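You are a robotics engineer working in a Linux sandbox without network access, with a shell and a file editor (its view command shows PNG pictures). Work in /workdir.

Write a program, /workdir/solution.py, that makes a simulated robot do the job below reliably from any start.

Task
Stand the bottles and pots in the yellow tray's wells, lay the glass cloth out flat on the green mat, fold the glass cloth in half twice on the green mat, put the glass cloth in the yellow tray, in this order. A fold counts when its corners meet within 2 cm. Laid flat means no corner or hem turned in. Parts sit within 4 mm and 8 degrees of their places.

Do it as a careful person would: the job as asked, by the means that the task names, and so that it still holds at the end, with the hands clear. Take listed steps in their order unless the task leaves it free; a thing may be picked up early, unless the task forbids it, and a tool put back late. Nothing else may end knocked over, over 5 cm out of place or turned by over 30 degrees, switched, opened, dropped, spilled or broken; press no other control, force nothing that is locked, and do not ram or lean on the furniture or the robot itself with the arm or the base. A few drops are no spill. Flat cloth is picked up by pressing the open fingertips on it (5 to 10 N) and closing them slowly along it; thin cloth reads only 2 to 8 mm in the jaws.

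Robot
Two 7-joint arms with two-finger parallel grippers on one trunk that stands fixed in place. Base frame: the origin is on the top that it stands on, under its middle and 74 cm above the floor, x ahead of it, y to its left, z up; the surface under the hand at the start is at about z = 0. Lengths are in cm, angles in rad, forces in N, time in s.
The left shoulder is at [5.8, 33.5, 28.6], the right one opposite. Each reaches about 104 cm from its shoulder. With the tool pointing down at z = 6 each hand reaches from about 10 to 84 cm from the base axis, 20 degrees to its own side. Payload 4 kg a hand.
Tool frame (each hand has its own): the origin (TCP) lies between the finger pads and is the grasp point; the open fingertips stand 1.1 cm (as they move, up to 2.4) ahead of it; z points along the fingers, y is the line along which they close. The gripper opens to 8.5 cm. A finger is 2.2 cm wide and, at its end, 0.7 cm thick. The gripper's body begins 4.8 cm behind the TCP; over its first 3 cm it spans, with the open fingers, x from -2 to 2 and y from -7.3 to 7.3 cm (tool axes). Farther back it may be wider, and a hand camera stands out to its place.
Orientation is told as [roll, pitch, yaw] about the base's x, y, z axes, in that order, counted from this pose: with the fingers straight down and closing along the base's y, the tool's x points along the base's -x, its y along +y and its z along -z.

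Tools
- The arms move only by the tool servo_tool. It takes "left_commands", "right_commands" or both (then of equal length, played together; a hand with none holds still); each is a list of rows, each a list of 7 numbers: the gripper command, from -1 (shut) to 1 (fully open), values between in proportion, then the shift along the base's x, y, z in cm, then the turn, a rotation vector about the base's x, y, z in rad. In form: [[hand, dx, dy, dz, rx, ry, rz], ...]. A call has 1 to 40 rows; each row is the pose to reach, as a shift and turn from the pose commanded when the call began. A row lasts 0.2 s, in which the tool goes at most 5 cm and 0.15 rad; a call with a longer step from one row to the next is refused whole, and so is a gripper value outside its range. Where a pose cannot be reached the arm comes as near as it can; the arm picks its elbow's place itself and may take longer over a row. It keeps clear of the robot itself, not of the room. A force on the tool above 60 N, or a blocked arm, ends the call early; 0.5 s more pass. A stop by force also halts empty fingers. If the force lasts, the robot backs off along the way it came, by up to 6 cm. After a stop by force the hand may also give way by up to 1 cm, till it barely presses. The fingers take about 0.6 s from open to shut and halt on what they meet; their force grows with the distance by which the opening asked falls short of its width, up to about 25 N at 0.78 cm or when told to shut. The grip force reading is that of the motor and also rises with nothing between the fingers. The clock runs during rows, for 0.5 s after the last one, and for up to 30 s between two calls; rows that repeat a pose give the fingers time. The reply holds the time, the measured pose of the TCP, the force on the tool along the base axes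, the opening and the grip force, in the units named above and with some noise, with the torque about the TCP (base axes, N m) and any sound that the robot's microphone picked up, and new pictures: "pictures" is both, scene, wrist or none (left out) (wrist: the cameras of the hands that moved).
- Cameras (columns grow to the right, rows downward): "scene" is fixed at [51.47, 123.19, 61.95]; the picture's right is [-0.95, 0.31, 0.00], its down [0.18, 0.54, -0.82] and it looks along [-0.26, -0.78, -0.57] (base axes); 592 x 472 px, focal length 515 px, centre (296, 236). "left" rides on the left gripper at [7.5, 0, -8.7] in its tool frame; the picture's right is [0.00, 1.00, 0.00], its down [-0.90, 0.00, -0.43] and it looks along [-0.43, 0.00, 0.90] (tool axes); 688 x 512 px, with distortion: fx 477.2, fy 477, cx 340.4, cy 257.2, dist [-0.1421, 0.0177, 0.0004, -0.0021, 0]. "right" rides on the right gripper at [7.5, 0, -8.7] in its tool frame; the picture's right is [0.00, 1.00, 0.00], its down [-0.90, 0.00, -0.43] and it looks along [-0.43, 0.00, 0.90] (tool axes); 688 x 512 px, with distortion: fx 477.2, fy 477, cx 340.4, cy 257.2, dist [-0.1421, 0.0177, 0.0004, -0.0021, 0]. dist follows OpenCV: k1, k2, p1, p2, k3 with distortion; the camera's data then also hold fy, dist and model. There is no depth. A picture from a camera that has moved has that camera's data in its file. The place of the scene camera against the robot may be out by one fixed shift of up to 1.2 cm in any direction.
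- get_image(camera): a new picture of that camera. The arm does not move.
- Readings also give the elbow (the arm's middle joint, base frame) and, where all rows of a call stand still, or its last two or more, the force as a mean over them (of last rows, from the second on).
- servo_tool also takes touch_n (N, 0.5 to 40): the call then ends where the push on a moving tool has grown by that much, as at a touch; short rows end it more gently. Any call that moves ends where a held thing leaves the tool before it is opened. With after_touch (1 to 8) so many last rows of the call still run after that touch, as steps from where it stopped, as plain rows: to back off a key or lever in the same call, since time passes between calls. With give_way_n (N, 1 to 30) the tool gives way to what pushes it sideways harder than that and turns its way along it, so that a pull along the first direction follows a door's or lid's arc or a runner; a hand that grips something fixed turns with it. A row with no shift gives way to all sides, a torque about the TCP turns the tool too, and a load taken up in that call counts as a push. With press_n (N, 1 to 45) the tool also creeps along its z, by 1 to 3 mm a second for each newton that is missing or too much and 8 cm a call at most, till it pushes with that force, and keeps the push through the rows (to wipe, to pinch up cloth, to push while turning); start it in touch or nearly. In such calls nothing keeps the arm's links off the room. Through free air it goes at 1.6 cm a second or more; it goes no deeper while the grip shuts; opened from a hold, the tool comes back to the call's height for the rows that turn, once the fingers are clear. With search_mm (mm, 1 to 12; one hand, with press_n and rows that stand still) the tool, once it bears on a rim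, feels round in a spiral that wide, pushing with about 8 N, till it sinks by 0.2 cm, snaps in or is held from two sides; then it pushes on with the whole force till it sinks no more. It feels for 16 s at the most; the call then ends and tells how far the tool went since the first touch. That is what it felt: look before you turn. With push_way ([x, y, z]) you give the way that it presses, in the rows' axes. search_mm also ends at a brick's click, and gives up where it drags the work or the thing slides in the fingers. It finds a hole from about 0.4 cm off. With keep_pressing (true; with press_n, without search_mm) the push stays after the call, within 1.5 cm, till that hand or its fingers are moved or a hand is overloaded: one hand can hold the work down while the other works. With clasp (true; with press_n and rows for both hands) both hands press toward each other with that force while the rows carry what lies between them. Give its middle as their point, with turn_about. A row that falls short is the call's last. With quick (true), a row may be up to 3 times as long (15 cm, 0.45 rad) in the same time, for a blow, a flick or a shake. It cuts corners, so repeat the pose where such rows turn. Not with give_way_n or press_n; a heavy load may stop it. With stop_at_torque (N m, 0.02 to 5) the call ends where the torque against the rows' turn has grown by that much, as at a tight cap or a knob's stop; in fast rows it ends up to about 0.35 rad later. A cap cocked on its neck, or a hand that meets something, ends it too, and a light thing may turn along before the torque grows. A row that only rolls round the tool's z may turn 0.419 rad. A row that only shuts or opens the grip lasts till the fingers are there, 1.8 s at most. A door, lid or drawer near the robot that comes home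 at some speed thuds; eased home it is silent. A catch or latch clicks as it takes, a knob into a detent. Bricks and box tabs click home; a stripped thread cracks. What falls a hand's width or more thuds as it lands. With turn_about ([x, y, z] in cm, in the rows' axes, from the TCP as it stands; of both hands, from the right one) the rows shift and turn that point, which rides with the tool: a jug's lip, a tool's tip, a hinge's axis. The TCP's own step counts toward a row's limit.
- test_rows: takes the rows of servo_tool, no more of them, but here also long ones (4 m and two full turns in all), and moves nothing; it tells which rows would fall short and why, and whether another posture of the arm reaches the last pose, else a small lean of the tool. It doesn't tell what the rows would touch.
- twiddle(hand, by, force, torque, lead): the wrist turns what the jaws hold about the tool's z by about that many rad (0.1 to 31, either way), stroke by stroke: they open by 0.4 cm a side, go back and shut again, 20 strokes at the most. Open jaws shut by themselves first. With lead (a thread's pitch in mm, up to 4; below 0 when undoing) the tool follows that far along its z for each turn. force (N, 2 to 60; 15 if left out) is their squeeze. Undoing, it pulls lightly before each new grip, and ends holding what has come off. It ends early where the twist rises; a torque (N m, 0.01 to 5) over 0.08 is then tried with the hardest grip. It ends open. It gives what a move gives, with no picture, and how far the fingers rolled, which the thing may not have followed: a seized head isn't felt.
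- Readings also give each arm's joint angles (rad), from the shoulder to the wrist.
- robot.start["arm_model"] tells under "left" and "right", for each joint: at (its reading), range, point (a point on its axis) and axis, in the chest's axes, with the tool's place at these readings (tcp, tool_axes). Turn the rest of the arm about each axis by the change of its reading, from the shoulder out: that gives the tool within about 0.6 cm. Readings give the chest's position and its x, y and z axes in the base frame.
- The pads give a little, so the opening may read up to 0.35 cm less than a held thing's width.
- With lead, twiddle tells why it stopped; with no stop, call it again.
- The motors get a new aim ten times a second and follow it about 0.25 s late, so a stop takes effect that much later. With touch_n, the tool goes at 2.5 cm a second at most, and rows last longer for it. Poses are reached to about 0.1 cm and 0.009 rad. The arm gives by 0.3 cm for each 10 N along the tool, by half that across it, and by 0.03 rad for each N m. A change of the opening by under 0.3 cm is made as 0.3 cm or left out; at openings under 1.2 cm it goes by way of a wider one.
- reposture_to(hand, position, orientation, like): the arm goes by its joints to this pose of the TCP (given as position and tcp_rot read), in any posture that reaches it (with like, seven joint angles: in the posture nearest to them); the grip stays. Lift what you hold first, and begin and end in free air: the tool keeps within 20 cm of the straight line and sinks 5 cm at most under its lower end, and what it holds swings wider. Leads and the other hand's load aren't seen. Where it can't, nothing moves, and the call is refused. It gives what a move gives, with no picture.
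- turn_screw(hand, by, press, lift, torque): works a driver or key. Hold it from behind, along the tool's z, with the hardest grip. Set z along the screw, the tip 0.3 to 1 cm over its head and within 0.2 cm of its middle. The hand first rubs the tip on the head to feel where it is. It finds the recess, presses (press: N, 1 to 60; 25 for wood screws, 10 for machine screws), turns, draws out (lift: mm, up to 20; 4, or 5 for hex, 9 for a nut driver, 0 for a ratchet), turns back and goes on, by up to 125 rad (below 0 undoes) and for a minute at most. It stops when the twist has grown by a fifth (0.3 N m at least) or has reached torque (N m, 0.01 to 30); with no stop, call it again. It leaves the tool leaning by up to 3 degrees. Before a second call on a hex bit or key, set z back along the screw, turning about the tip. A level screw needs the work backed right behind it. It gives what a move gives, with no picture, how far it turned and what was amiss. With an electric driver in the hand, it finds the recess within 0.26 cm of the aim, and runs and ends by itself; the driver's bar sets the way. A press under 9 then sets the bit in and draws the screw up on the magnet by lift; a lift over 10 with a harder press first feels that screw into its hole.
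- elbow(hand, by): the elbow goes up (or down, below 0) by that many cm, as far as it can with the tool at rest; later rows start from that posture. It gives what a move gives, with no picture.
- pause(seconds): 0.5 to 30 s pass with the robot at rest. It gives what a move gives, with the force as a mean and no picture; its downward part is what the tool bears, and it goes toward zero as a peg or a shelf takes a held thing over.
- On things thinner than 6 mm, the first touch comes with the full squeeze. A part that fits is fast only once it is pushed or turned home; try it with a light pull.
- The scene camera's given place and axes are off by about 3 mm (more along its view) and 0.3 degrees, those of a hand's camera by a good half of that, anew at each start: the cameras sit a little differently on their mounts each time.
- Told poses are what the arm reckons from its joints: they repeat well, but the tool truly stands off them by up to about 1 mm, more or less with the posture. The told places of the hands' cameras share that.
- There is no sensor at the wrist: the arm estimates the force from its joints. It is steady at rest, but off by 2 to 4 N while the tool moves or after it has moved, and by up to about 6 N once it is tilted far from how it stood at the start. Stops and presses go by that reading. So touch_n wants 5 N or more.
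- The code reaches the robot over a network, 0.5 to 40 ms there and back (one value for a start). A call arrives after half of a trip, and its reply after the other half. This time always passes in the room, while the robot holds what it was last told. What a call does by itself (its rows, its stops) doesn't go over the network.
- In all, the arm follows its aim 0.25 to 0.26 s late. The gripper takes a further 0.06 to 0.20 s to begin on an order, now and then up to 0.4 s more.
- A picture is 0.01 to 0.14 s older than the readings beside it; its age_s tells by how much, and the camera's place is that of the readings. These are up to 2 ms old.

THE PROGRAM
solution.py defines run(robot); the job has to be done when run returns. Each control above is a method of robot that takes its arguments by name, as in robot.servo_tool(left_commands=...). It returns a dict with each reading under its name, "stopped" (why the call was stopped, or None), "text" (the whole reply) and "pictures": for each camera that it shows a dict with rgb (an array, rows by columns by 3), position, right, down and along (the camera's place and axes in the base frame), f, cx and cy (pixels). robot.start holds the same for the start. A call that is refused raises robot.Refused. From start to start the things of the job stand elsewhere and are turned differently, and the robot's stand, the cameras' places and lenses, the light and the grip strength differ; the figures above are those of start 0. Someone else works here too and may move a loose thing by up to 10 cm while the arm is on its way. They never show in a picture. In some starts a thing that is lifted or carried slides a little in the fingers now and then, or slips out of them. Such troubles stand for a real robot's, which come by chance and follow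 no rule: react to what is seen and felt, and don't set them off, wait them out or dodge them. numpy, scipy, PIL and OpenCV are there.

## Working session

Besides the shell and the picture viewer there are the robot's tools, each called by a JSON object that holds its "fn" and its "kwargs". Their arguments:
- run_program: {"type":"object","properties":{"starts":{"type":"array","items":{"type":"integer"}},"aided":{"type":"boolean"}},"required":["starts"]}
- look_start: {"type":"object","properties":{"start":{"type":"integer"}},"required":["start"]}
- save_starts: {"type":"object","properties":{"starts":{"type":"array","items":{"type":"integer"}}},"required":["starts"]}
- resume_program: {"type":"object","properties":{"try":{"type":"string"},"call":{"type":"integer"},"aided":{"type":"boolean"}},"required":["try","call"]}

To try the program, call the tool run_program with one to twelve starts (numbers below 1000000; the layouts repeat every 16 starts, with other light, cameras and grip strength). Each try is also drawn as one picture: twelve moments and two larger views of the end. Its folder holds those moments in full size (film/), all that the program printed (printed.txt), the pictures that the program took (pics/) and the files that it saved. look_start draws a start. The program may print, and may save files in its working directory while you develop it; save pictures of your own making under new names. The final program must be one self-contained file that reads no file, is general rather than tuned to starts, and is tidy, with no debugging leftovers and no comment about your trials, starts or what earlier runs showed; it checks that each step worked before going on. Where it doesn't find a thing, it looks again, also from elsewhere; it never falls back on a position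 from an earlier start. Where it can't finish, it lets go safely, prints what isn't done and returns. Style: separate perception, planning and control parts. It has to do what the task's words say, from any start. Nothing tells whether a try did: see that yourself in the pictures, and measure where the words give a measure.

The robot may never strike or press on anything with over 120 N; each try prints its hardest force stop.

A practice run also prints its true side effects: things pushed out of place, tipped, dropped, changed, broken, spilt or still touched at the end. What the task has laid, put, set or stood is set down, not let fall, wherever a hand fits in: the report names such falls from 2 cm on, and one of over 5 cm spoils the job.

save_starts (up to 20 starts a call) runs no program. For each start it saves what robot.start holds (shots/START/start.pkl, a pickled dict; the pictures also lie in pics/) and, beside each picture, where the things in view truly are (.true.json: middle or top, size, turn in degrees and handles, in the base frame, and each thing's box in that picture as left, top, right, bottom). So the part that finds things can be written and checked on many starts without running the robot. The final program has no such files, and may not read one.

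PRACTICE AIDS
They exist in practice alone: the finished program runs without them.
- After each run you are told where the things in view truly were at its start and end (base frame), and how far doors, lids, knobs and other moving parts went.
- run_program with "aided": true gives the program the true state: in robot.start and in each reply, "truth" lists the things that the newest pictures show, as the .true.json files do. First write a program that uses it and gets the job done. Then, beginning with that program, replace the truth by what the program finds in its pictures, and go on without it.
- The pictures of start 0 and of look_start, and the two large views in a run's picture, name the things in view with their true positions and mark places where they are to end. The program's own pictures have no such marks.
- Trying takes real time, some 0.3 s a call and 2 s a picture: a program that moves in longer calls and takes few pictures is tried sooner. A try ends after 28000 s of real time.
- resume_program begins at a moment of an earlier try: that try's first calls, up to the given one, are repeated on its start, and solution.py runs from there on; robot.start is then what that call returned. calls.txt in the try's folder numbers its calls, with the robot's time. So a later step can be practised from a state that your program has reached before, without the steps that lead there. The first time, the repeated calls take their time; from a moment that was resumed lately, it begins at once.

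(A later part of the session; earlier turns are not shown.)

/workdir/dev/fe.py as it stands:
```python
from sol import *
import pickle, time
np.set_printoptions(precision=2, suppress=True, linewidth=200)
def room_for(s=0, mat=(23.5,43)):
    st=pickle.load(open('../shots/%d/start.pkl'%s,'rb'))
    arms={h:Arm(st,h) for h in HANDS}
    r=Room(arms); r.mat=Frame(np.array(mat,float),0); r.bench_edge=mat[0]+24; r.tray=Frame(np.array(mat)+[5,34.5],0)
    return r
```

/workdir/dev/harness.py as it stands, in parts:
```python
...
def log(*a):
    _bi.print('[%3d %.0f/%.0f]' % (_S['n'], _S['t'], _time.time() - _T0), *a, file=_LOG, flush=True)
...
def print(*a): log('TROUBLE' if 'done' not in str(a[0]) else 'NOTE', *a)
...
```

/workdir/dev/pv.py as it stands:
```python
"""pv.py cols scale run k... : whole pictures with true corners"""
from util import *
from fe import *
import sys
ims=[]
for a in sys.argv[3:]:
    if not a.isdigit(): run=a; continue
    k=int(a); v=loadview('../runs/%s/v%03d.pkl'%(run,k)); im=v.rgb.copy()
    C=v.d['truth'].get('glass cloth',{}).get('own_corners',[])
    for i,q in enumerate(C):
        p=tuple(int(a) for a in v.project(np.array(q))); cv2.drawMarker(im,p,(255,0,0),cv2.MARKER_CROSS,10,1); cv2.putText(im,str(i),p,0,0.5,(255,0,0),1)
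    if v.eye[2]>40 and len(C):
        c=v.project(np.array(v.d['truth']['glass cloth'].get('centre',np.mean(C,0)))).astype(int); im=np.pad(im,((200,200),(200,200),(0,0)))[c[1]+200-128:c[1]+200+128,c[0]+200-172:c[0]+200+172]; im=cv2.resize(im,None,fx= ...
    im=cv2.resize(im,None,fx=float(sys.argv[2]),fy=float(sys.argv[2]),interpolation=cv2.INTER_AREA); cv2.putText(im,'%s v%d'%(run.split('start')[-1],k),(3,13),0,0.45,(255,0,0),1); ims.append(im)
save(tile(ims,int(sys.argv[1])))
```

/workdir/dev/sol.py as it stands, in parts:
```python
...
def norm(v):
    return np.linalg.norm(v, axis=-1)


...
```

{"fn": "run_program", "kwargs": {"starts": [0,3,4,5,6,11], "aided": true}}

```text
start 0: the program ran to its end; ended at 273 s after 136 calls; force stops 0; side effects: glass cloth is still touched; picture: runs/052_start0/film.png
truly, at the start (base frame, cm): resin bottle middle [4.3, 13.6, 4.1], turned 131.0 degrees; hardener bottle middle [0.7, 56.9, 3.3], turned 13.0 degrees; pigment pot middle [11.6, 15.8, 2.1], turned -127.0 degrees; gel coat pot middle [5.5, 73.2, 2.4], turned -13.0 degrees; glass cloth middle [31.0, 5.8, 2.0], its own corners [[25.6, 0.7, 0.9], [28.2, 13.8, 0.1], [24.0, 10.5, 3.4], [41.3, -0.9, 0.1]], 27% lying open; green mat top [23.5, 43.0, 0.3], turned -90.0 degrees; yellow tray top [32.1, 77.5, 0.4], turned -90.0 degrees; yellow tray middle [28.5, 77.5, 1.2], turned 90.0 degrees; shackle pack middle [28.5, -15.0, 0.8], turned 5.0 degrees
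truly, at the end (base frame, cm): resin bottle middle [17.9, 69.6, 4.5], turned -139.0 degrees; hardener bottle middle [17.8, 74.4, 3.7], turned 73.0 degrees; pigment pot middle [17.9, 79.0, 2.5], turned 23.0 degrees; gel coat pot middle [17.8, 84.8, 2.8], turned -28.0 degrees; glass cloth middle [34.3, 0.5, 21.8], its own corners [[35.9, -8.2, 22.6], [27.5, -0.8, 29.0], [29.3, 0.0, 7.7], [41.2, -0.7, 6.7]], 11% lying open; green mat top [23.5, 43.0, 0.3], turned -90.0 degrees; yellow tray top [32.2, 77.4, 0.4], turned -90.0 degrees; brown mailer right front ear middle [40.4, -34.6, 0.2], turned to -0.0 degrees (shut 90.0, open 0.0); shackle pack middle [28.5, -15.0, 0.8], turned 5.0 degrees; brown mailer middle [32.0, -46.0, 0.2], turned 90.0 degrees; brown mailer right lid wing middle [15.0, -35.5, 0.2], turned to 0.0 degrees (shut 90.0, open 0.0); brown mailer back wall middle [23.4, -46.0, 0.2], turned to -0.0 degrees (shut 90.0, open 0.0); brown mailer front wall middle [40.5, -46.0, 0.2], turned to 0.0 degrees (shut 90.0, open 0.0); brown mailer lid middle [15.0, -46.0, 0.2], turned to -0.0 degrees (shut 90.0, open 0.0); brown mailer left outer wall middle [32.0, -58.5, 0.2], turned to -0.0 degrees (shut 90.0, open 0.0); brown mailer left front ear middle [40.4, -57.4, 0.2], turned to -0.0 degrees (shut 90.0, open 0.0)
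truly, parts that move: brown mailer right front ear turns from 90 (shut) to 0 (open) degrees: -0 at the start, -0 to -0 on the way, -0 at the end; brown mailer right inner wall turns from 90 (shut) to 0 (open) degrees: 0 at the start, 0 to 0 on the way, 0 at the end; brown mailer right wall top turns from 90 (shut) to 0 (open) degrees: 0 at the start, 0 to 0 on the way, 0 at the end; brown mailer right outer wall turns from 90 (shut) to 0 (open) degrees: -0 at the start, -0 to -0 on the way, -0 at the end; brown mailer right back ear turns from 90 (shut) to 0 (open) degrees: 0 at the start, 0 to 0 on the way, 0 at the end; brown mailer back wall turns from 90 (shut) to 0 (open) degrees: -0 at the start, -0 to -0 on the way, -0 at the end; brown mailer right lid wing turns from 90 (shut) to 0 (open) degrees: 0 at the start, 0 to 0 on the way, 0 at the end; brown mailer lid turns from 90 (shut) to 0 (open) degrees: -0 at the start, -0 to -0 on the way, -0 at the end

start 3: the program ran to its end; ended at 322 s after 149 calls; force stops 0; side effects: glass cloth is still touched; picture: runs/052_start3/film.png
truly, at the start (base frame, cm): resin bottle middle [8.4, 17.4, 4.1], turned 27.0 degrees; hardener bottle middle [8.4, 80.3, 3.3], turned -158.0 degrees; pigment pot middle [7.2, 8.8, 2.1], turned -90.0 degrees; gel coat pot middle [6.5, 71.9, 2.4], turned 96.0 degrees; glass cloth middle [32.7, 0.8, 1.8], its own corners [[25.9, -3.9, 0.1], [28.5, 6.7, 1.3], [24.4, 4.7, 2.7], [43.7, -3.9, 0.1]], 29% lying open; yellow tray top [32.1, 77.5, 0.4], turned -90.0 degrees; shackle pack middle [28.5, -15.0, 0.8], turned 5.0 degrees; yellow tray middle [28.5, 77.5, 1.2], turned 90.0 degrees; brown mailer right inner wall middle [32.0, -26.6, 0.2], turned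 to 0.0 degrees (shut 90.0, open 0.0)
truly, at the end (base frame, cm): resin bottle middle [17.8, 70.0, 4.5], turned 161.0 degrees; hardener bottle middle [18.2, 74.8, 3.7], turned -177.0 degrees; pigment pot middle [18.6, 79.2, 2.5], turned -20.0 degrees; gel coat pot middle [19.1, 85.0, 2.8], turned 77.0 degrees; glass cloth middle [31.1, 0.6, 25.7], its own corners [[29.7, -4.6, 21.3], [33.7, 5.8, 7.0], [36.0, 3.7, 16.4], [33.7, -1.2, 39.5]], 14% lying open; green mat top [23.5, 43.0, 0.3], turned -90.0 degrees; yellow tray top [32.8, 76.4, 0.4], turned -95.0 degrees; brown mailer right inner wall middle [32.0, -26.6, 0.2], turned to 0.0 degrees (shut 90.0, open 0.0); brown mailer right outer wall middle [32.0, -33.5, 0.2], turned to -0.0 degrees (shut 90.0, open 0.0); brown mailer right front ear middle [40.4, -34.6, 0.2], turned to -0.0 degrees (shut 90.0, open 0.0); shackle pack middle [28.5, -15.0, 0.8], turned 5.0 degrees; brown mailer middle [32.0, -46.0, 0.2], turned 90.0 degrees; brown mailer right lid wing middle [15.0, -35.5, 0.2], turned to 0.0 degrees (shut 90.0, open 0.0); brown mailer front wall middle [40.5, -46.0, 0.2], turned to 0.0 degrees (shut 90.0, open 0.0); brown mailer back wall middle [23.4, -46.0, 0.2], turned to -0.0 degrees (shut 90.0, open 0.0); brown mailer lid middle [15.0, -46.0, 0.2], turned to -0.0 degrees (shut 90.0, open 0.0)
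truly, parts that move: brown mailer right inner wall turns from 90 (shut) to 0 (open) degrees: 0 at the start, 0 to 0 on the way, 0 at the end; brown mailer right front ear turns from 90 (shut) to 0 (open) degrees: -0 at the start, -0 to -0 on the way, -0 at the end; brown mailer front wall turns from 90 (shut) to 0 (open) degrees: 0 at the start, 0 to 0 on the way, 0 at the end; brown mailer back wall turns from 90 (shut) to 0 (open) degrees: -0 at the start, -0 to -0 on the way, -0 at the end; brown mailer right lid wing turns from 90 (shut) to 0 (open) degrees: 0 at the start, 0 to 0 on the way, 0 at the end; brown mailer left front ear turns from 90 (shut) to 0 (open) degrees: -0 at the start, -0 to -0 on the way, -0 at the end; brown mailer left outer wall turns from 90 (shut) to 0 (open) degrees: -0 at the start, -0 to -0 on the way, -0 at the end; brown mailer lid turns from 90 (shut) to 0 (open) degrees: -0 at the start, -0 to -0 on the way, -0 at the end

start 4: the program ran to its end; ended at 286 s after 146 calls; force stops 0; side effects: glass cloth is still touched; picture: runs/052_start4/film.png
truly, at the start (base frame, cm): resin bottle middle [20.3, 8.0, 4.1], turned -17.0 degrees; hardener bottle middle [9.9, 84.8, 3.3], turned 24.0 degrees; pigment pot middle [14.9, 17.2, 2.1], turned -111.0 degrees; gel coat pot middle [1.2, 88.1, 2.4], turned 87.0 degrees; glass cloth middle [31.0, 4.6, 1.5], its own corners [[25.4, -1.8, 1.3], [23.1, 9.2, 0.1], [27.2, 10.6, 0.8], [48.0, -1.9, 0.0]], 41% lying open; green mat top [23.5, 43.0, 0.3], turned -90.0 degrees; yellow tray top [32.1, 77.5, 0.4], turned -90.0 degrees; shackle pack middle [28.5, -15.0, 0.8], turned 5.0 degrees; yellow tray middle [28.5, 77.5, 1.2], turned 90.0 degrees; brown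 mailer right inner wall middle [32.0, -26.6, 0.2], turned to 0.0 degrees (shut 90.0, open 0.0)
truly, at the end (base frame, cm): resin bottle middle [18.4, 69.6, 4.5], turned 118.0 degrees; hardener bottle middle [18.4, 74.4, 3.7], turned 68.0 degrees; pigment pot middle [18.4, 78.9, 2.5], turned 23.0 degrees; gel coat pot middle [18.4, 84.8, 2.8], turned 57.0 degrees; glass cloth middle [30.5, 1.8, 24.1], its own corners [[32.4, 6.9, 7.0], [33.2, -1.1, 16.4], [34.4, -1.2, 42.7], [35.0, 3.3, 16.8]], 11% lying open; green mat top [23.5, 43.0, 0.3], turned -90.0 degrees; yellow tray top [32.7, 77.4, 0.4], turned -90.0 degrees; brown mailer right inner wall middle [32.0, -26.6, 0.2], turned to 0.0 degrees (shut 90.0, open 0.0); brown mailer right outer wall middle [32.0, -33.5, 0.2], turned to -0.0 degrees (shut 90.0, open 0.0); brown mailer right back ear middle [23.6, -34.6, 0.2], turned to 0.0 degrees (shut 90.0, open 0.0); brown mailer right front ear middle [40.4, -34.6, 0.2], turned to -0.0 degrees (shut 90.0, open 0.0); shackle pack middle [28.5, -15.0, 0.8], turned 5.0 degrees; brown mailer middle [32.0, -46.0, 0.2], turned 90.0 degrees; brown mailer right lid wing middle [15.0, -35.5, 0.2], turned to 0.0 degrees (shut 90.0, open 0.0); brown mailer front wall middle [40.5, -46.0, 0.2], turned to 0.0 degrees (shut 90.0, open 0.0); brown mailer back wall middle [23.4, -46.0, 0.2], turned to -0.0 degrees (shut 90.0, open 0.0)
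truly, parts that move: brown mailer right inner wall turns from 90 (shut) to 0 (open) degrees: 0 at the start, 0 to 0 on the way, 0 at the end; brown mailer right front ear turns from 90 (shut) to 0 (open) degrees: -0 at the start, -0 to -0 on the way, -0 at the end; brown mailer right outer wall turns from 90 (shut) to 0 (open) degrees: -0 at the start, -0 to -0 on the way, -0 at the end; brown mailer front wall turns from 90 (shut) to 0 (open) degrees: 0 at the start, 0 to 0 on the way, 0 at the end; brown mailer right back ear turns from 90 (shut) to 0 (open) degrees: 0 at the start, 0 to 0 on the way, 0 at the end; brown mailer back wall turns from 90 (shut) to 0 (open) degrees: -0 at the start, -0 to -0 on the way, -0 at the end; brown mailer left front ear turns from 90 (shut) to 0 (open) degrees: -0 at the start, -0 to -0 on the way, -0 at the end; brown mailer left outer wall turns from 90 (shut) to 0 (open) degrees: -0 at the start, -0 to -0 on the way, -0 at the end

start 5: the program ran to its end; ended at 288 s after 134 calls; force stops 0; side effects: glass cloth is still touched; picture: runs/052_start5/film.png
truly, at the start (base frame, cm): resin bottle middle [16.9, 12.1, 4.1], turned 111.0 degrees; hardener bottle middle [8.8, 62.7, 3.3], turned -131.0 degrees; pigment pot middle [7.8, 10.8, 2.1], turned -74.0 degrees; gel coat pot middle [6.8, 78.8, 2.4], turned 139.0 degrees; glass cloth middle [30.2, 3.5, 1.7], its own corners [[26.4, 1.2, 2.8], [26.2, 9.3, 1.5], [26.7, 8.5, 1.8], [39.9, -8.0, 0.1]], 28% lying open; green mat top [23.5, 38.0, 0.3], turned -90.0 degrees; yellow tray top [32.1, 72.5, 0.4], turned -90.0 degrees; shackle pack middle [28.5, -20.0, 0.8], turned 5.0 degrees; yellow tray middle [28.5, 72.5, 1.2], turned 90.0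 degrees; brown mailer right inner wall middle [32.0, -31.6, 0.2], turned to 0.0 degrees (shut 90.0, open 0.0)
truly, at the end (base frame, cm): resin bottle middle [17.5, 65.0, 4.5], turned -114.0 degrees; hardener bottle middle [17.6, 69.9, 3.7], turned -117.0 degrees; pigment pot middle [17.6, 74.4, 2.5], turned 18.0 degrees; gel coat pot middle [17.7, 80.1, 2.8], turned 124.0 degrees; glass cloth middle [31.7, 0.5, 25.8], its own corners [[25.3, -3.1, 19.6], [34.5, 1.0, 7.1], [34.5, 1.9, 18.9], [30.8, 0.1, 41.9]], 15% lying open; green mat top [23.5, 38.0, 0.3], turned -90.0 degrees; yellow tray top [32.0, 72.5, 0.4], turned -91.0 degrees; brown mailer right inner wall middle [32.0, -31.6, 0.2], turned to 0.0 degrees (shut 90.0, open 0.0); shackle pack middle [28.5, -20.0, 0.8], turned 5.0 degrees; brown mailer right wall top middle [32.0, -35.0, 0.2], turned to 0.0 degrees (shut 90.0, open 0.0); brown mailer right outer wall middle [32.0, -38.5, 0.2], turned to -0.0 degrees (shut 90.0, open 0.0)
truly, parts that move: brown mailer right inner wall turns from 90 (shut) to 0 (open) degrees: 0 at the start, 0 to 0 on the way, 0 at the end; brown mailer right outer wall turns from 90 (shut) to 0 (open) degrees: -0 at the start, -0 to -0 on the way, -0 at the end; brown mailer right wall top turns from 90 (shut) to 0 (open) degrees: 0 at the start, 0 to 0 on the way, 0 at the end; brown mailer right back ear turns from 90 (shut) to 0 (open) degrees: 0 at the start, 0 to 0 on the way, 0 at the end; brown mailer right lid wing turns from 90 (shut) to 0 (open) degrees: 0 at the start, 0 to 0 on the way, 0 at the end; brown mailer lid turns from 90 (shut) to 0 (open) degrees: -0 at the start, -0 to -0 on the way, -0 at the end; brown mailer tuck flap turns from 90 (shut)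 to 0 (open) degrees: -0 at the start, -0 to -0 on the way, -0 at the end; brown mailer right front ear turns from 90 (shut) to 0 (open) degrees: -0 at the start, -0 to -0 on the way, -0 at the end

start 6: the program ran to its end; ended at 266 s after 135 calls; force stops 0; side effects: glass cloth is still touched; picture: runs/052_start6/film.png
truly, at the start (base frame, cm): resin bottle middle [7.4, 14.0, 4.1], turned 112.0 degrees; hardener bottle middle [6.4, 67.8, 3.3], turned 112.0 degrees; pigment pot middle [17.8, 3.7, 2.1], turned 85.0 degrees; gel coat pot middle [1.9, 78.7, 2.4], turned -9.0 degrees; glass cloth middle [33.0, 5.2, 1.7], its own corners [[26.0, 0.7, 1.6], [27.7, 9.6, 0.1], [26.6, 16.2, 1.0], [47.1, -1.3, 0.1]], 34% lying open; green mat top [23.5, 43.0, 0.3], turned -90.0 degrees; yellow tray top [32.1, 77.5, 0.4], turned -90.0 degrees; shackle pack middle [28.5, -15.0, 0.8], turned 5.0 degrees; brown mailer right inner wall middle [32.0, -26.6, 0.2], turned to 0.0 degrees (shut 90.0, open 0.0)
truly, at the end (base frame, cm): resin bottle middle [17.7, 69.6, 4.5], turned -98.0 degrees; hardener bottle middle [17.7, 74.6, 3.7], turned 97.0 degrees; pigment pot middle [17.7, 79.1, 2.5], turned -125.0 degrees; gel coat pot middle [17.7, 84.9, 2.8], turned -24.0 degrees; glass cloth middle [32.7, -0.8, 26.4], its own corners [[30.8, 6.1, 6.8], [28.2, -5.8, 21.0], [31.3, -2.0, 45.5], [28.5, -1.0, 17.3]], 10% lying open; green mat top [23.5, 43.0, 0.3], turned -90.0 degrees; yellow tray top [32.1, 77.5, 0.4], turned -90.0 degrees; brown mailer right inner wall middle [32.0, -26.6, 0.2], turned to 0.0 degrees (shut 90.0, open 0.0); brown mailer right outer wall middle [32.0, -33.5, 0.2], turned to -0.0 degrees (shut 90.0, open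 0.0); brown mailer right front ear middle [40.4, -34.6, 0.2], turned to -0.0 degrees (shut 90.0, open 0.0); brown mailer right back ear middle [23.6, -34.6, 0.2], turned to 0.0 degrees (shut 90.0, open 0.0); shackle pack middle [28.5, -15.0, 0.8], turned 5.0 degrees; brown mailer middle [32.0, -46.0, 0.2], turned 90.0 degrees; brown mailer right lid wing middle [15.0, -35.5, 0.2], turned to 0.0 degrees (shut 90.0, open 0.0); brown mailer front wall middle [40.5, -46.0, 0.2], turned to 0.0 degrees (shut 90.0, open 0.0); brown mailer back wall middle [23.4, -46.0, 0.2], turned to -0.0 degrees (shut 90.0, open 0.0)
truly, parts that move: brown mailer right inner wall turns from 90 (shut) to 0 (open) degrees: 0 at the start, 0 to 0 on the way, 0 at the end; brown mailer right front ear turns from 90 (shut) to 0 (open) degrees: -0 at the start, -0 to -0 on the way, -0 at the end; brown mailer right outer wall turns from 90 (shut) to 0 (open) degrees: -0 at the start, -0 to -0 on the way, -0 at the end; brown mailer front wall turns from 90 (shut) to 0 (open) degrees: 0 at the start, 0 to 0 on the way, 0 at the end; brown mailer right back ear turns from 90 (shut) to 0 (open) degrees: 0 at the start, 0 to 0 on the way, 0 at the end; brown mailer right lid wing turns from 90 (shut) to 0 (open) degrees: 0 at the start, 0 to 0 on the way, 0 at the end; brown mailer lid turns from 90 (shut) to 0 (open) degrees: -0 at the start, -0 to -0 on the way, -0 at the end; brown mailer right wall top turns from 90 (shut) to 0 (open) degrees: 0 at the start, 0 to 0 on the way, 0 at the end

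start 11: the program ran to its end; ended at 293 s after 138 calls; force stops 0; side effects: glass cloth is still touched; picture: runs/052_start11/film.png
truly, at the start (base frame, cm): resin bottle middle [2.2, 13.0, 4.1], turned 144.0 degrees; hardener bottle middle [2.0, 65.3, 3.3], turned 77.0 degrees; pigment pot middle [17.8, -5.2, 2.1], turned -151.0 degrees; gel coat pot middle [8.0, 75.4, 2.4], turned 80.0 degrees; glass cloth middle [29.2, 3.0, 1.8], its own corners [[29.3, -3.6, 0.1], [24.1, 11.2, 0.1], [23.5, 7.6, 1.8], [38.2, -7.5, 0.1]], 25% lying open; green mat top [23.5, 43.0, 0.3], turned -90.0 degrees; yellow tray top [32.1, 77.5, 0.4], turned -90.0 degrees; yellow tray middle [28.5, 77.5, 1.2], turned 90.0 degrees; shackle pack middle [28.5, -15.0, 0.8], turned 5.0 degrees; brown mailer right inner wall middle [32.0, -26.6, 0.2], turned to 0.0 degrees (shut 90.0, open 0.0)
truly, at the end (base frame, cm): resin bottle middle [18.0, 69.9, 4.5], turned 175.0 degrees; hardener bottle middle [18.0, 74.8, 3.7], turned 18.0 degrees; pigment pot middle [18.0, 79.2, 2.5], turned -1.0 degrees; gel coat pot middle [18.0, 85.1, 2.8], turned 64.0 degrees; glass cloth middle [31.6, 1.4, 26.3], its own corners [[32.4, -2.6, 18.4], [32.2, 7.6, 6.9], [37.3, -2.8, 18.2], [30.7, -1.3, 41.9]], 16% lying open; green mat top [23.5, 43.0, 0.3], turned -90.0 degrees; yellow tray top [32.3, 77.6, 0.4], turned -90.0 degrees; brown mailer right inner wall middle [32.0, -26.6, 0.2], turned to 0.0 degrees (shut 90.0, open 0.0); brown mailer right wall top middle [32.0, -30.0, 0.2], turned to 0.0 degrees (shut 90.0, open 0.0); brown mailer right outer wall middle [32.0, -33.5, 0.2], turned to -0.0 degrees (shut 90.0, open 0.0); brown mailer right front ear middle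 [40.4, -34.6, 0.2], turned to -0.0 degrees (shut 90.0, open 0.0); brown mailer right back ear middle [23.6, -34.6, 0.2], turned to 0.0 degrees (shut 90.0, open 0.0); shackle pack middle [28.5, -15.0, 0.8], turned 5.0 degrees; brown mailer middle [32.0, -46.0, 0.2], turned 90.0 degrees; brown mailer right lid wing middle [15.0, -35.5, 0.2], turned to 0.0 degrees (shut 90.0, open 0.0); brown mailer front wall middle [40.5, -46.0, 0.2], turned to 0.0 degrees (shut 90.0, open 0.0)
truly, parts that move: brown mailer right inner wall turns from 90 (shut) to 0 (open) degrees: 0 at the start, 0 to 0 on the way, 0 at the end; brown mailer right front ear turns from 90 (shut) to 0 (open) degrees: -0 at the start, -0 to -0 on the way, -0 at the end; brown mailer right wall top turns from 90 (shut) to 0 (open) degrees: 0 at the start, 0 to 0 on the way, 0 at the end; brown mailer right outer wall turns from 90 (shut) to 0 (open) degrees: -0 at the start, -0 to -0 on the way, -0 at the end; brown mailer front wall turns from 90 (shut) to 0 (open) degrees: 0 at the start, 0 to 0 on the way, 0 at the end; brown mailer right back ear turns from 90 (shut) to 0 (open) degrees: 0 at the start, 0 to 0 on the way, 0 at the end; brown mailer left front ear turns from 90 (shut) to 0 (open) degrees: -0 at the start, -0 to -0 on the way, -0 at the end; brown mailer back wall turns from 90 (shut) to 0 (open) degrees: -0 at the start, -0 to -0 on the way, -0 at the end
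```

```bash
cd /workdir/dev; for s in 0 3 4 5 6 11; do echo $s; sed -n '/BEGUN/,$p' ../runs/052_start$s/log.txt | grep -v "look_at\|look_clo" | cut -c1-170; done
```

```text
0
[114 230/339] BEGUN
[125 254/389] PINCH [0.88]
[130 267/441] SNAP v26 a0 0.32 (-6.6,-6.5,-10.4) (-1.5,4.2,-4.7) (1.5,0.7,-25.3) (1.0,-10.4,-25.4)
[133 270/454] SNAP v27 a1 0.32 (4.1,-8.4,-10.6) (-4.6,-0.7,-4.5) (-2.2,0.3,-25.7) (9.9,-1.1,-26.3)
[134 271/460]   . servo_tool None left hand out of reach, approached as far as the arm can: row 1 (row 1: joint 6 at its end (1 is at the shoulder); short by 1.8 cm and 0
[135 271/461] SNAP v28 shaken 0.32 (3.9,-8.4,-10.7) (-4.6,-0.8,-4.5) (-2.4,0.5,-25.7) (9.4,-1.4,-26.5)
[136 273/468] TROUBLE a hand did not get there (out of reach); looking again
[136 273/468] NOTE not done: spreading, folding and stowing the cloth
3
[128 282/432] BEGUN
[138 302/467] PINCH [0.22]
[143 316/514] SNAP v30 a0 0.22 (4.0,-4.7,-22.9) (-5.2,2.9,-37.6) (1.4,9.6,-27.5) (2.9,0.7,-4.7)
[146 319/525] SNAP v31 a1 0.22 (-3.6,-5.2,-23.3) (1.7,6.1,-37.6) (4.7,2.8,-28.4) (1.9,-1.4,-5.1)
[147 321/531]   . servo_tool None left hand out of reach, approached as far as the arm can: row 1 (row 1: joint 6 at its end (1 is at the shoulder); short by 1.6 cm and 0
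[148 321/533] SNAP v32 shaken 0.22 (-3.2,-5.0,-23.3) (1.8,5.6,-37.6) (4.5,2.8,-28.4) (1.9,-1.4,-5.1)
[149 322/537] TROUBLE a hand did not get there (out of reach); looking again
[149 322/537] NOTE not done: spreading, folding and stowing the cloth
4
[124 243/359] BEGUN
[135 266/396] PINCH [0.24]
[140 279/440] SNAP v29 a0 0.24 (6.8,-2.3,-36.6) (-2.4,1.0,-27.7) (-0.2,-2.8,-1.3) (3.5,-1.6,-27.1)
[143 282/452] SNAP v30 a1 0.20 (1.3,6.4,-37.1) (0.4,-1.9,-27.7) (2.4,-1.3,-1.2) (3.1,2.7,-27.0)
[144 285/459]   . servo_tool None left hand out of reach, approached as far as the arm can: row 1 (row 1: joint 6 at its end (1 is at the shoulder); short by 2.0 cm and 0
[145 285/460] SNAP v31 shaken 0.20 (1.3,6.9,-36.9) (1.3,-1.6,-27.6) (2.5,-1.3,-1.2) (3.3,3.1,-27.0)
[146 286/463] TROUBLE a hand did not get there (out of reach); looking again
[146 286/463] NOTE not done: spreading, folding and stowing the cloth
5
[113 248/364] BEGUN
[123 268/394] PINCH [0.26]
[128 282/439] SNAP v27 a0 0.26 (1.3,-7.5,-26.4) (-0.6,2.7,-39.6) (-0.5,3.3,-27.3) (-0.1,-0.9,-4.6)
[131 285/450] SNAP v28 a1 0.26 (-7.2,-2.6,-27.0) (2.8,0.6,-39.4) (3.8,1.2,-27.7) (-1.0,-0.2,-4.6)
[132 286/455]   . servo_tool None left hand out of reach, approached as far as the arm can: row 1 (row 1: joint 6 at its end (1 is at the shoulder); short by 1.8 cm and 0
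[133 286/456] SNAP v29 shaken 0.26 (-6.1,-3.7,-26.9) (3.0,0.7,-39.4) (2.9,1.6,-27.7) (-0.9,-0.2,-4.6)
[134 288/460] TROUBLE a hand did not get there (out of reach); looking again
[134 288/460] NOTE not done: spreading, folding and stowing the cloth
6
[113 223/326] BEGUN
[124 247/360] PINCH [0.2]
[129 260/403] SNAP v26 a0 0.20 (6.9,-1.3,-41.2) (-4.3,3.9,-27.2) (-2.2,-0.1,-2.5) (-0.4,3.1,-30.6)
[132 263/414] SNAP v27 a1 0.20 (0.7,6.1,-41.2) (-4.4,-5.3,-26.9) (-0.7,-2.2,-2.5) (-3.6,-0.3,-30.7)
[133 265/419]   . servo_tool None left hand out of reach, approached as far as the arm can: row 1 (row 1: joint 6 at its end (1 is at the shoulder); short by 1.6 cm and 0
[134 265/420] SNAP v28 shaken 0.20 (-0.5,6.5,-41.2) (-4.2,-5.4,-27.0) (-0.7,-2.2,-2.6) (-3.3,-0.6,-30.8)
[135 266/423] TROUBLE a hand did not get there (out of reach); looking again
[135 266/423] NOTE not done: spreading, folding and stowing the cloth
11
[117 254/377] BEGUN
[127 274/413] PINCH [0.23]
[132 287/466] SNAP v28 a0 0.23 (3.3,-1.4,-25.7) (-7.5,2.3,-37.5) (6.0,3.2,-26.9) (1.1,-1.3,-3.5)
[135 290/477] SNAP v29 a1 0.23 (0.5,-3.1,-26.5) (0.3,7.2,-38.1) (6.3,-4.1,-26.7) (-1.0,-1.6,-3.1)
[136 292/483]   . servo_tool None left hand out of reach, approached as far as the arm can: row 1 (row 1: joint 6 at its end (1 is at the shoulder); short by 1.8 cm and 0
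[137 292/485] SNAP v30 shaken 0.23 (0.3,-3.5,-26.5) (0.5,7.5,-38.0) (6.2,-4.4,-26.7) (-1.0,-1.6,-3.1)
[138 293/488] TROUBLE a hand did not get there (out of reach); looking again
[138 293/488] NOTE not done: spreading, folding and stowing the cloth
```

```bash
cd /workdir/dev; python3 pv.py 4 0.65 052_start0 26 27 052_start3 30 31 052_start4 29 30 052_start5 27 28 052_start6 26 27 052_start11 28 29 2>&1 | tail -3
```

```text
(no output)
```

View /tmp/m.png

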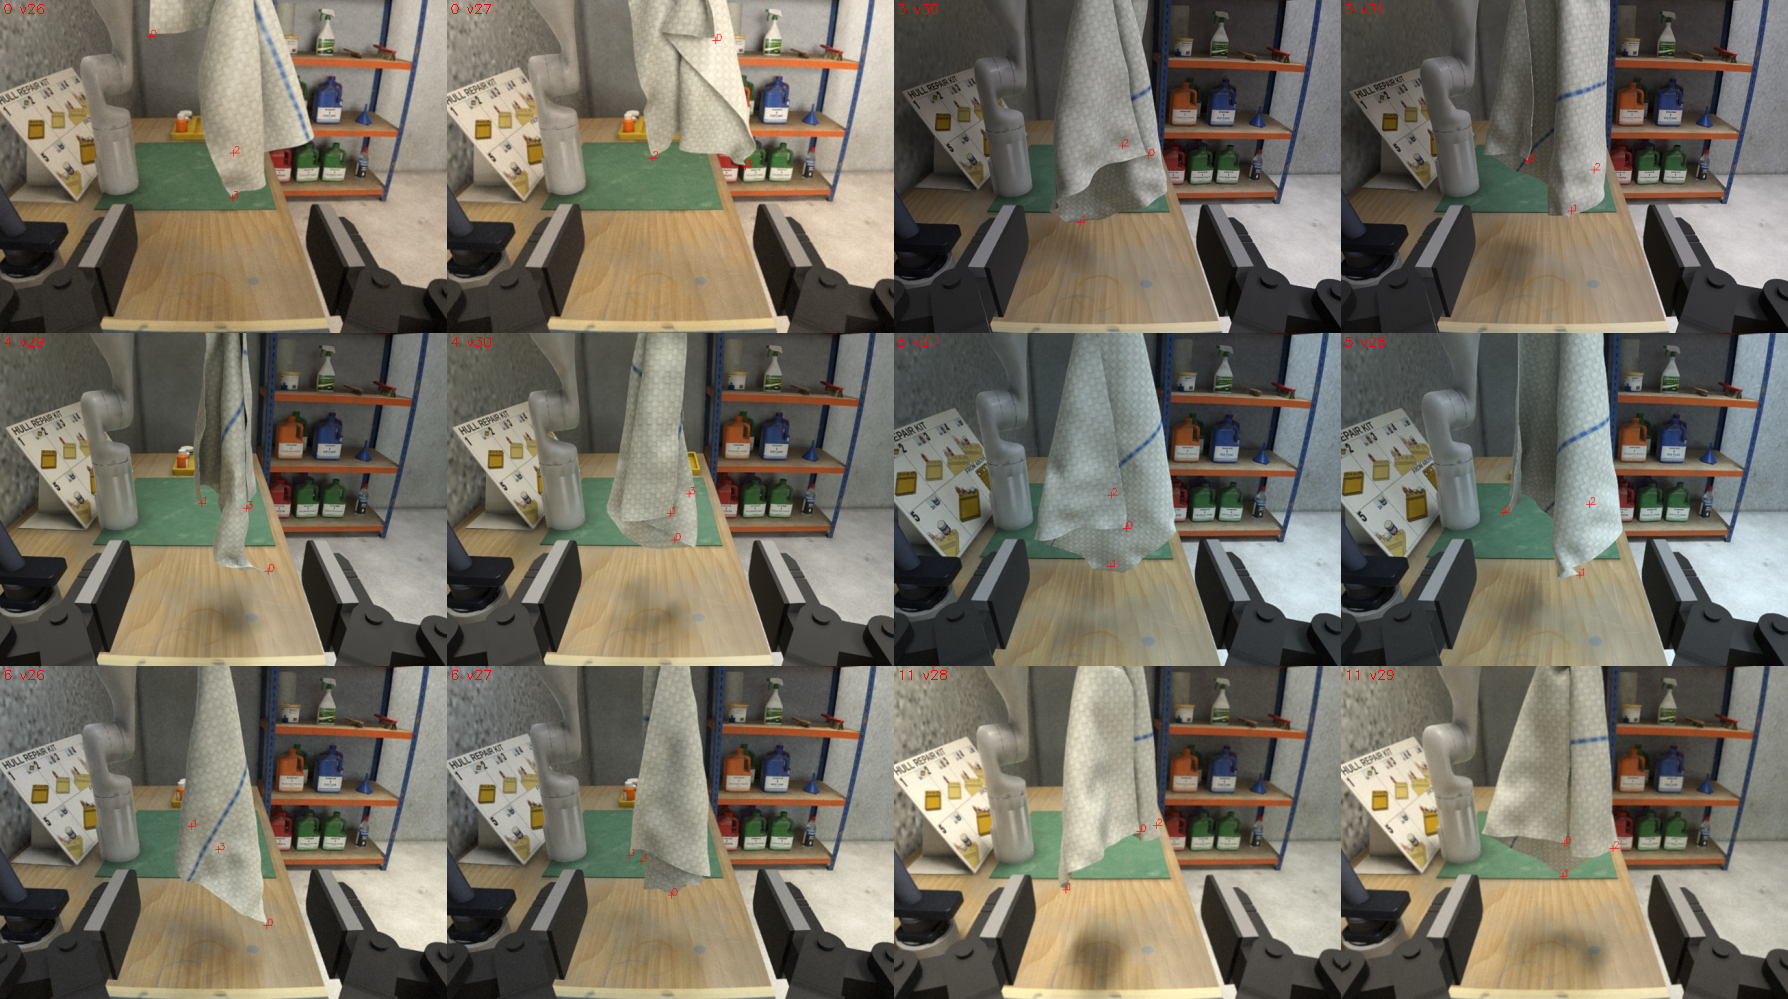

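```bash
cd /workdir/dev; ls ../runs | sed 's/_start.*//' | uniq -c | awk '$1>3' | tr '\n' ' '; cat > tab.py <<'EOF'
"""tab.py pattern...: each lay with the true corners nearest to its pinches"""
import sys,glob,re,ast,numpy as np
rows=[]
def nums(s): return [float(x) for x in re.findall(r'-?\d+\.?\d*(?:e-?\d+)?',s)]
for pat in sys.argv[1:]:
  for run in sorted(glob.glob('/workdir/runs/'+pat)):
    prev=None; act=None
    for l in open(run+'/log.txt'):
        b=l.split('] ',1)[-1].strip()
        if b.startswith('look_at_cloth') and '->' in b:
            m=re.search(r"'v(\d+)', (\d+), (\d+)",b); t=re.search(r"\((\d[\d.]*), (\[\[.*\]\])\)",b)
            if not t: continue
            cur=dict(v=int(m.group(1)),A=int(m.group(2)),c=int(m.group(3)),C=np.array(ast.literal_eval(t.group(2))))
            if prev and act and 'pinch' in act and not act.get('bad'): rows.append((run.split('/')[-1],prev,act,cur))
            prev,act=cur,None
        elif b.startswith('PICKUP') and b.split()[2]=='True':
            act=dict(name=b.split()[1],xy=np.array([nums(x) for x in re.findall(r'array\(\[([^\]]*)\]',b)]),goal=nums(b.split('F(')[1])[:3])
        elif b.startswith('PINCH') and act: act['pinch']=nums(b)
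        elif b.startswith('TROUBLE') and act: act['bad']=1
        elif 'held thing' in b and act: act['slip']=1
if __name__=='__main__':
  for name in ('tip','ends','part_of_a_hem','hem'):
    out=[]
    for run,p,a,c in rows:
        if a['name']!=name: continue
        d=np.linalg.norm(a['xy'][:,None]-p['C'][None,:,:2],axis=-1); k=d.argmin(1)
        rel='' if len(k)==1 else ['same','adj','diag','adj'][(k[0]-k[1])%4]
        out.append((rel,d.min(1).max(),'%s/%s:v%d %s %s p%s %d>%d%s'%(run[:3],run.split('start')[1],p['v'],rel,'/'.join('%.0f'%x for x in d.min(1)),'/'.join('%.0f'%(x*10) for x in a['pinch']),p['A'],c['A'],'S' if a.get('slip') else '')))
    print(name,len(out)); print(' | '.join(o[2] for o in sorted(out)))
EOF
python3 tab.py '039_*' '03[0-8]_*'
```

```text
      4 003       4 007       6 008       5 009       8 014       8 025       5 026       8 027      12 039       6 052 tip 40
039/2:v29  1 p3 319>496 | 039/3:v26  1 p2 290>478 | 039/6:v36  1 p3 443>358 | 039/6:v43  2 p2 319>358 | 039/10:v52  2 p3 301>395 | 039/0:v28  2 p8 265>336 | 039/9:v54  2 p2 254>609 | 039/4:v25  3 p8 408>341 | 039/8:v64  3 p2 373>433 | 039/5:v41  3 p2 738>674 | 039/3:v37  3 p8 367>308 | 039/10:v50  3 p2 343>301 | 039/8:v27  3 p2 255>444 | 039/3:v44  3 p3 274>516 | 039/11:v53  3 p8 480>341 | 039/11:v25  3 p3 245>467 | 039/5:v35  3 p2 604>652 | 039/0:v44  3 p2 616>365 | 039/2:v59  3 p2 481>451 | 039/10:v24  3 p3 236>556 | 039/9:v24  3 p6 222>431 | 039/8:v32  3 p5 316>430 | 039/6:v24  3 p1 330>264S | 039/4:v33  3 p2 364>498 | 039/0:v49  3 p2 463>362 | 039/9:v56  3 p2 609>421 | 039/7:v65  3 p2 321>489 | 039/5:v49  3 p2 676>672 | 039/11:v39  3 p2 549>376 | 039/5:v24  3 p2 279>704 | 039/6:v31  3 p3 317>409 | 039/0:v57  3 p5 344>328 | 039/1:v35  4 p2 249>517 | 039/6:v26  4 p3 264>331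 | 039/2:v54  6 p3 311>391 | 039/8:v58  9 p2 266>373 | 039/1:v69  11 p3 384>318 | 039/9:v52  11 p2 239>254 | 039/6:v41  12 p11 370>319 | 039/1:v62  13 p4 263>359
ends 43
039/8:v29 adj 5/6 p3/3 444>316 | 039/10:v47 adj 2/7 p2/4 477>343 | 039/6:v48 adj 5/7 p4/2 254>473 | 039/7:v62 adj 3/7 p2/5 336>321 | 039/3:v39 adj 3/7 p3/4 308>276 | 039/6:v28 adj 3/7 p2/4 331>317 | 039/0:v46 adj 8/5 p3/2 365>463 | 039/9:v32 adj 3/8 p2/10 394>832 | 039/8:v34 adj 3/9 p4/3 430>772 | 039/7:v30 adj 4/10 p2/2 562>775 | 039/2:v51 adj 10/8 p5/7 324>311 | 039/1:v71 diag 3/2 p2/4 318>378 | 039/3:v34 diag 3/3 p4/4 317>367 | 039/0:v30 diag 4/3 p2/5 336>417 | 039/7:v27 diag 2/4 p4/5 261>562 | 039/11:v44 diag 4/5 p6/4 525>524 | 039/1:v37 diag 4/5 p3/7 517>558 | 039/10:v26 diag 3/6 p2/3 556>429 | 039/4:v27 diag 2/6 p5/1 341>390 | 039/6:v33 diag 3/6 p2/4 409>443 | 039/11:v61 diag 3/6 p2/3 412>446 | 039/10:v41 diag 3/6 p2/3 554>478 | 039/6:v51 diag 3/6 p12/2 473>484 | 039/10:v44 diag 3/7 p3/3 478>477 | 039/11:v36 diag 3/7 p3/3 582>549 | 039/10:v29 diag 3/7 p3/3 429>505 | 039/11:v50 diag 2/7 p2/4 478>480 | 039/11:v33 diag 3/7 p3/2 722>582 | 039/11:v58 diag 3/7 p3/4 300>412 | 039/0:v59 diag 6/7 p5/7 328>343 | 039/11:v55 diag 2/7 p2/8 341>300 | 039/5:v38 diag 3/8 p3/2 652>738 | 039/11:v41 diag 4/8 p2/2 376>525 | 039/0:v51 diag 7/8 p5/5 362>406S | 039/9:v58 diag 3/8 p7/11 421>359 | 039/9:v61 diag 3/8 p3/5 359>352 | 039/4:v30 diag 3/8 p2/5 390>364 | 039/11:v47 diag 3/8 p2/3 524>478 | 039/2:v61 diag 0/8 p2/2 451>424 | 039/0:v54 diag 8/7 p3/3 406>344 | 039/5:v51 diag 3/8 p3/2 672>655 | 039/6:v45 diag 10/8 p12/3 358>254 | 039/1:v66 diag 3/12 p3/4 359>384
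part_of_a_hem 1
039/2:v31 adj 3/8 p2/6 496>675
hem 31
039/7:v45 adj 3/3 p2/2 961>988 | 039/8:v43 adj 3/2 p2/2 968>912 | 039/7:v36 adj 3/3 p2/2 953>982 | 039/5:v57 adj 3/3 p3/4 917>850S | 039/5:v54 adj 3/1 p2/4 655>917 | 039/7:v33 adj 3/3 p2/3 775>953 | 039/8:v40 adj 3/2 p2/2 920>968 | 039/2:v34 adj 3/3 p2/2 675>986 | 039/3:v55 adj 3/3 p2/3 964>980 | 039/7:v67 adj 3/3 p2/2 489>921 | 039/10:v35 adj 3/3 p2/3 507>529 | 039/3:v49 adj 3/3 p2/2 929>917 | 039/7:v42 adj 3/3 p2/2 963>961 | 039/3:v52 adj 3/3 p2/2 917>964 | 039/0:v41 adj 3/3 p2/10 634>616 | 039/0:v36 adj 3/3 p5/7 557>632 | 039/5:v32 adj 3/3 p2/3 774>604 | 039/9:v29 adj 3/3 p2/2 765>394 | 039/1:v43 adj 3/4 p2/2 897>954 | 039/8:v37 adj 3/4 p2/2 772>920 | 039/1:v46 adj 4/3 p2/2 954>981 | 039/8:v46 adj 2/4 p3/2 912>978 | 039/3:v31 adj 3/5 p2/2 477>317S | 039/9:v35 adj 3/5 p2/5 832>994 | 039/1:v40 adj 3/5 p2/2 558>897 | 039/3:v46 adj 1/6 p3/2 516>929 | 039/9:v26 adj 7/3 p3/6 431>765 | 039/11:v27 adj 11/3 p3/3 467>721 | 039/10:v38 diag 5/2 p3/12 529>554 | 039/0:v33 diag 5/3 p5/5 417>557 | 039/2:v56 diag 4/7 p4/4 391>481
```

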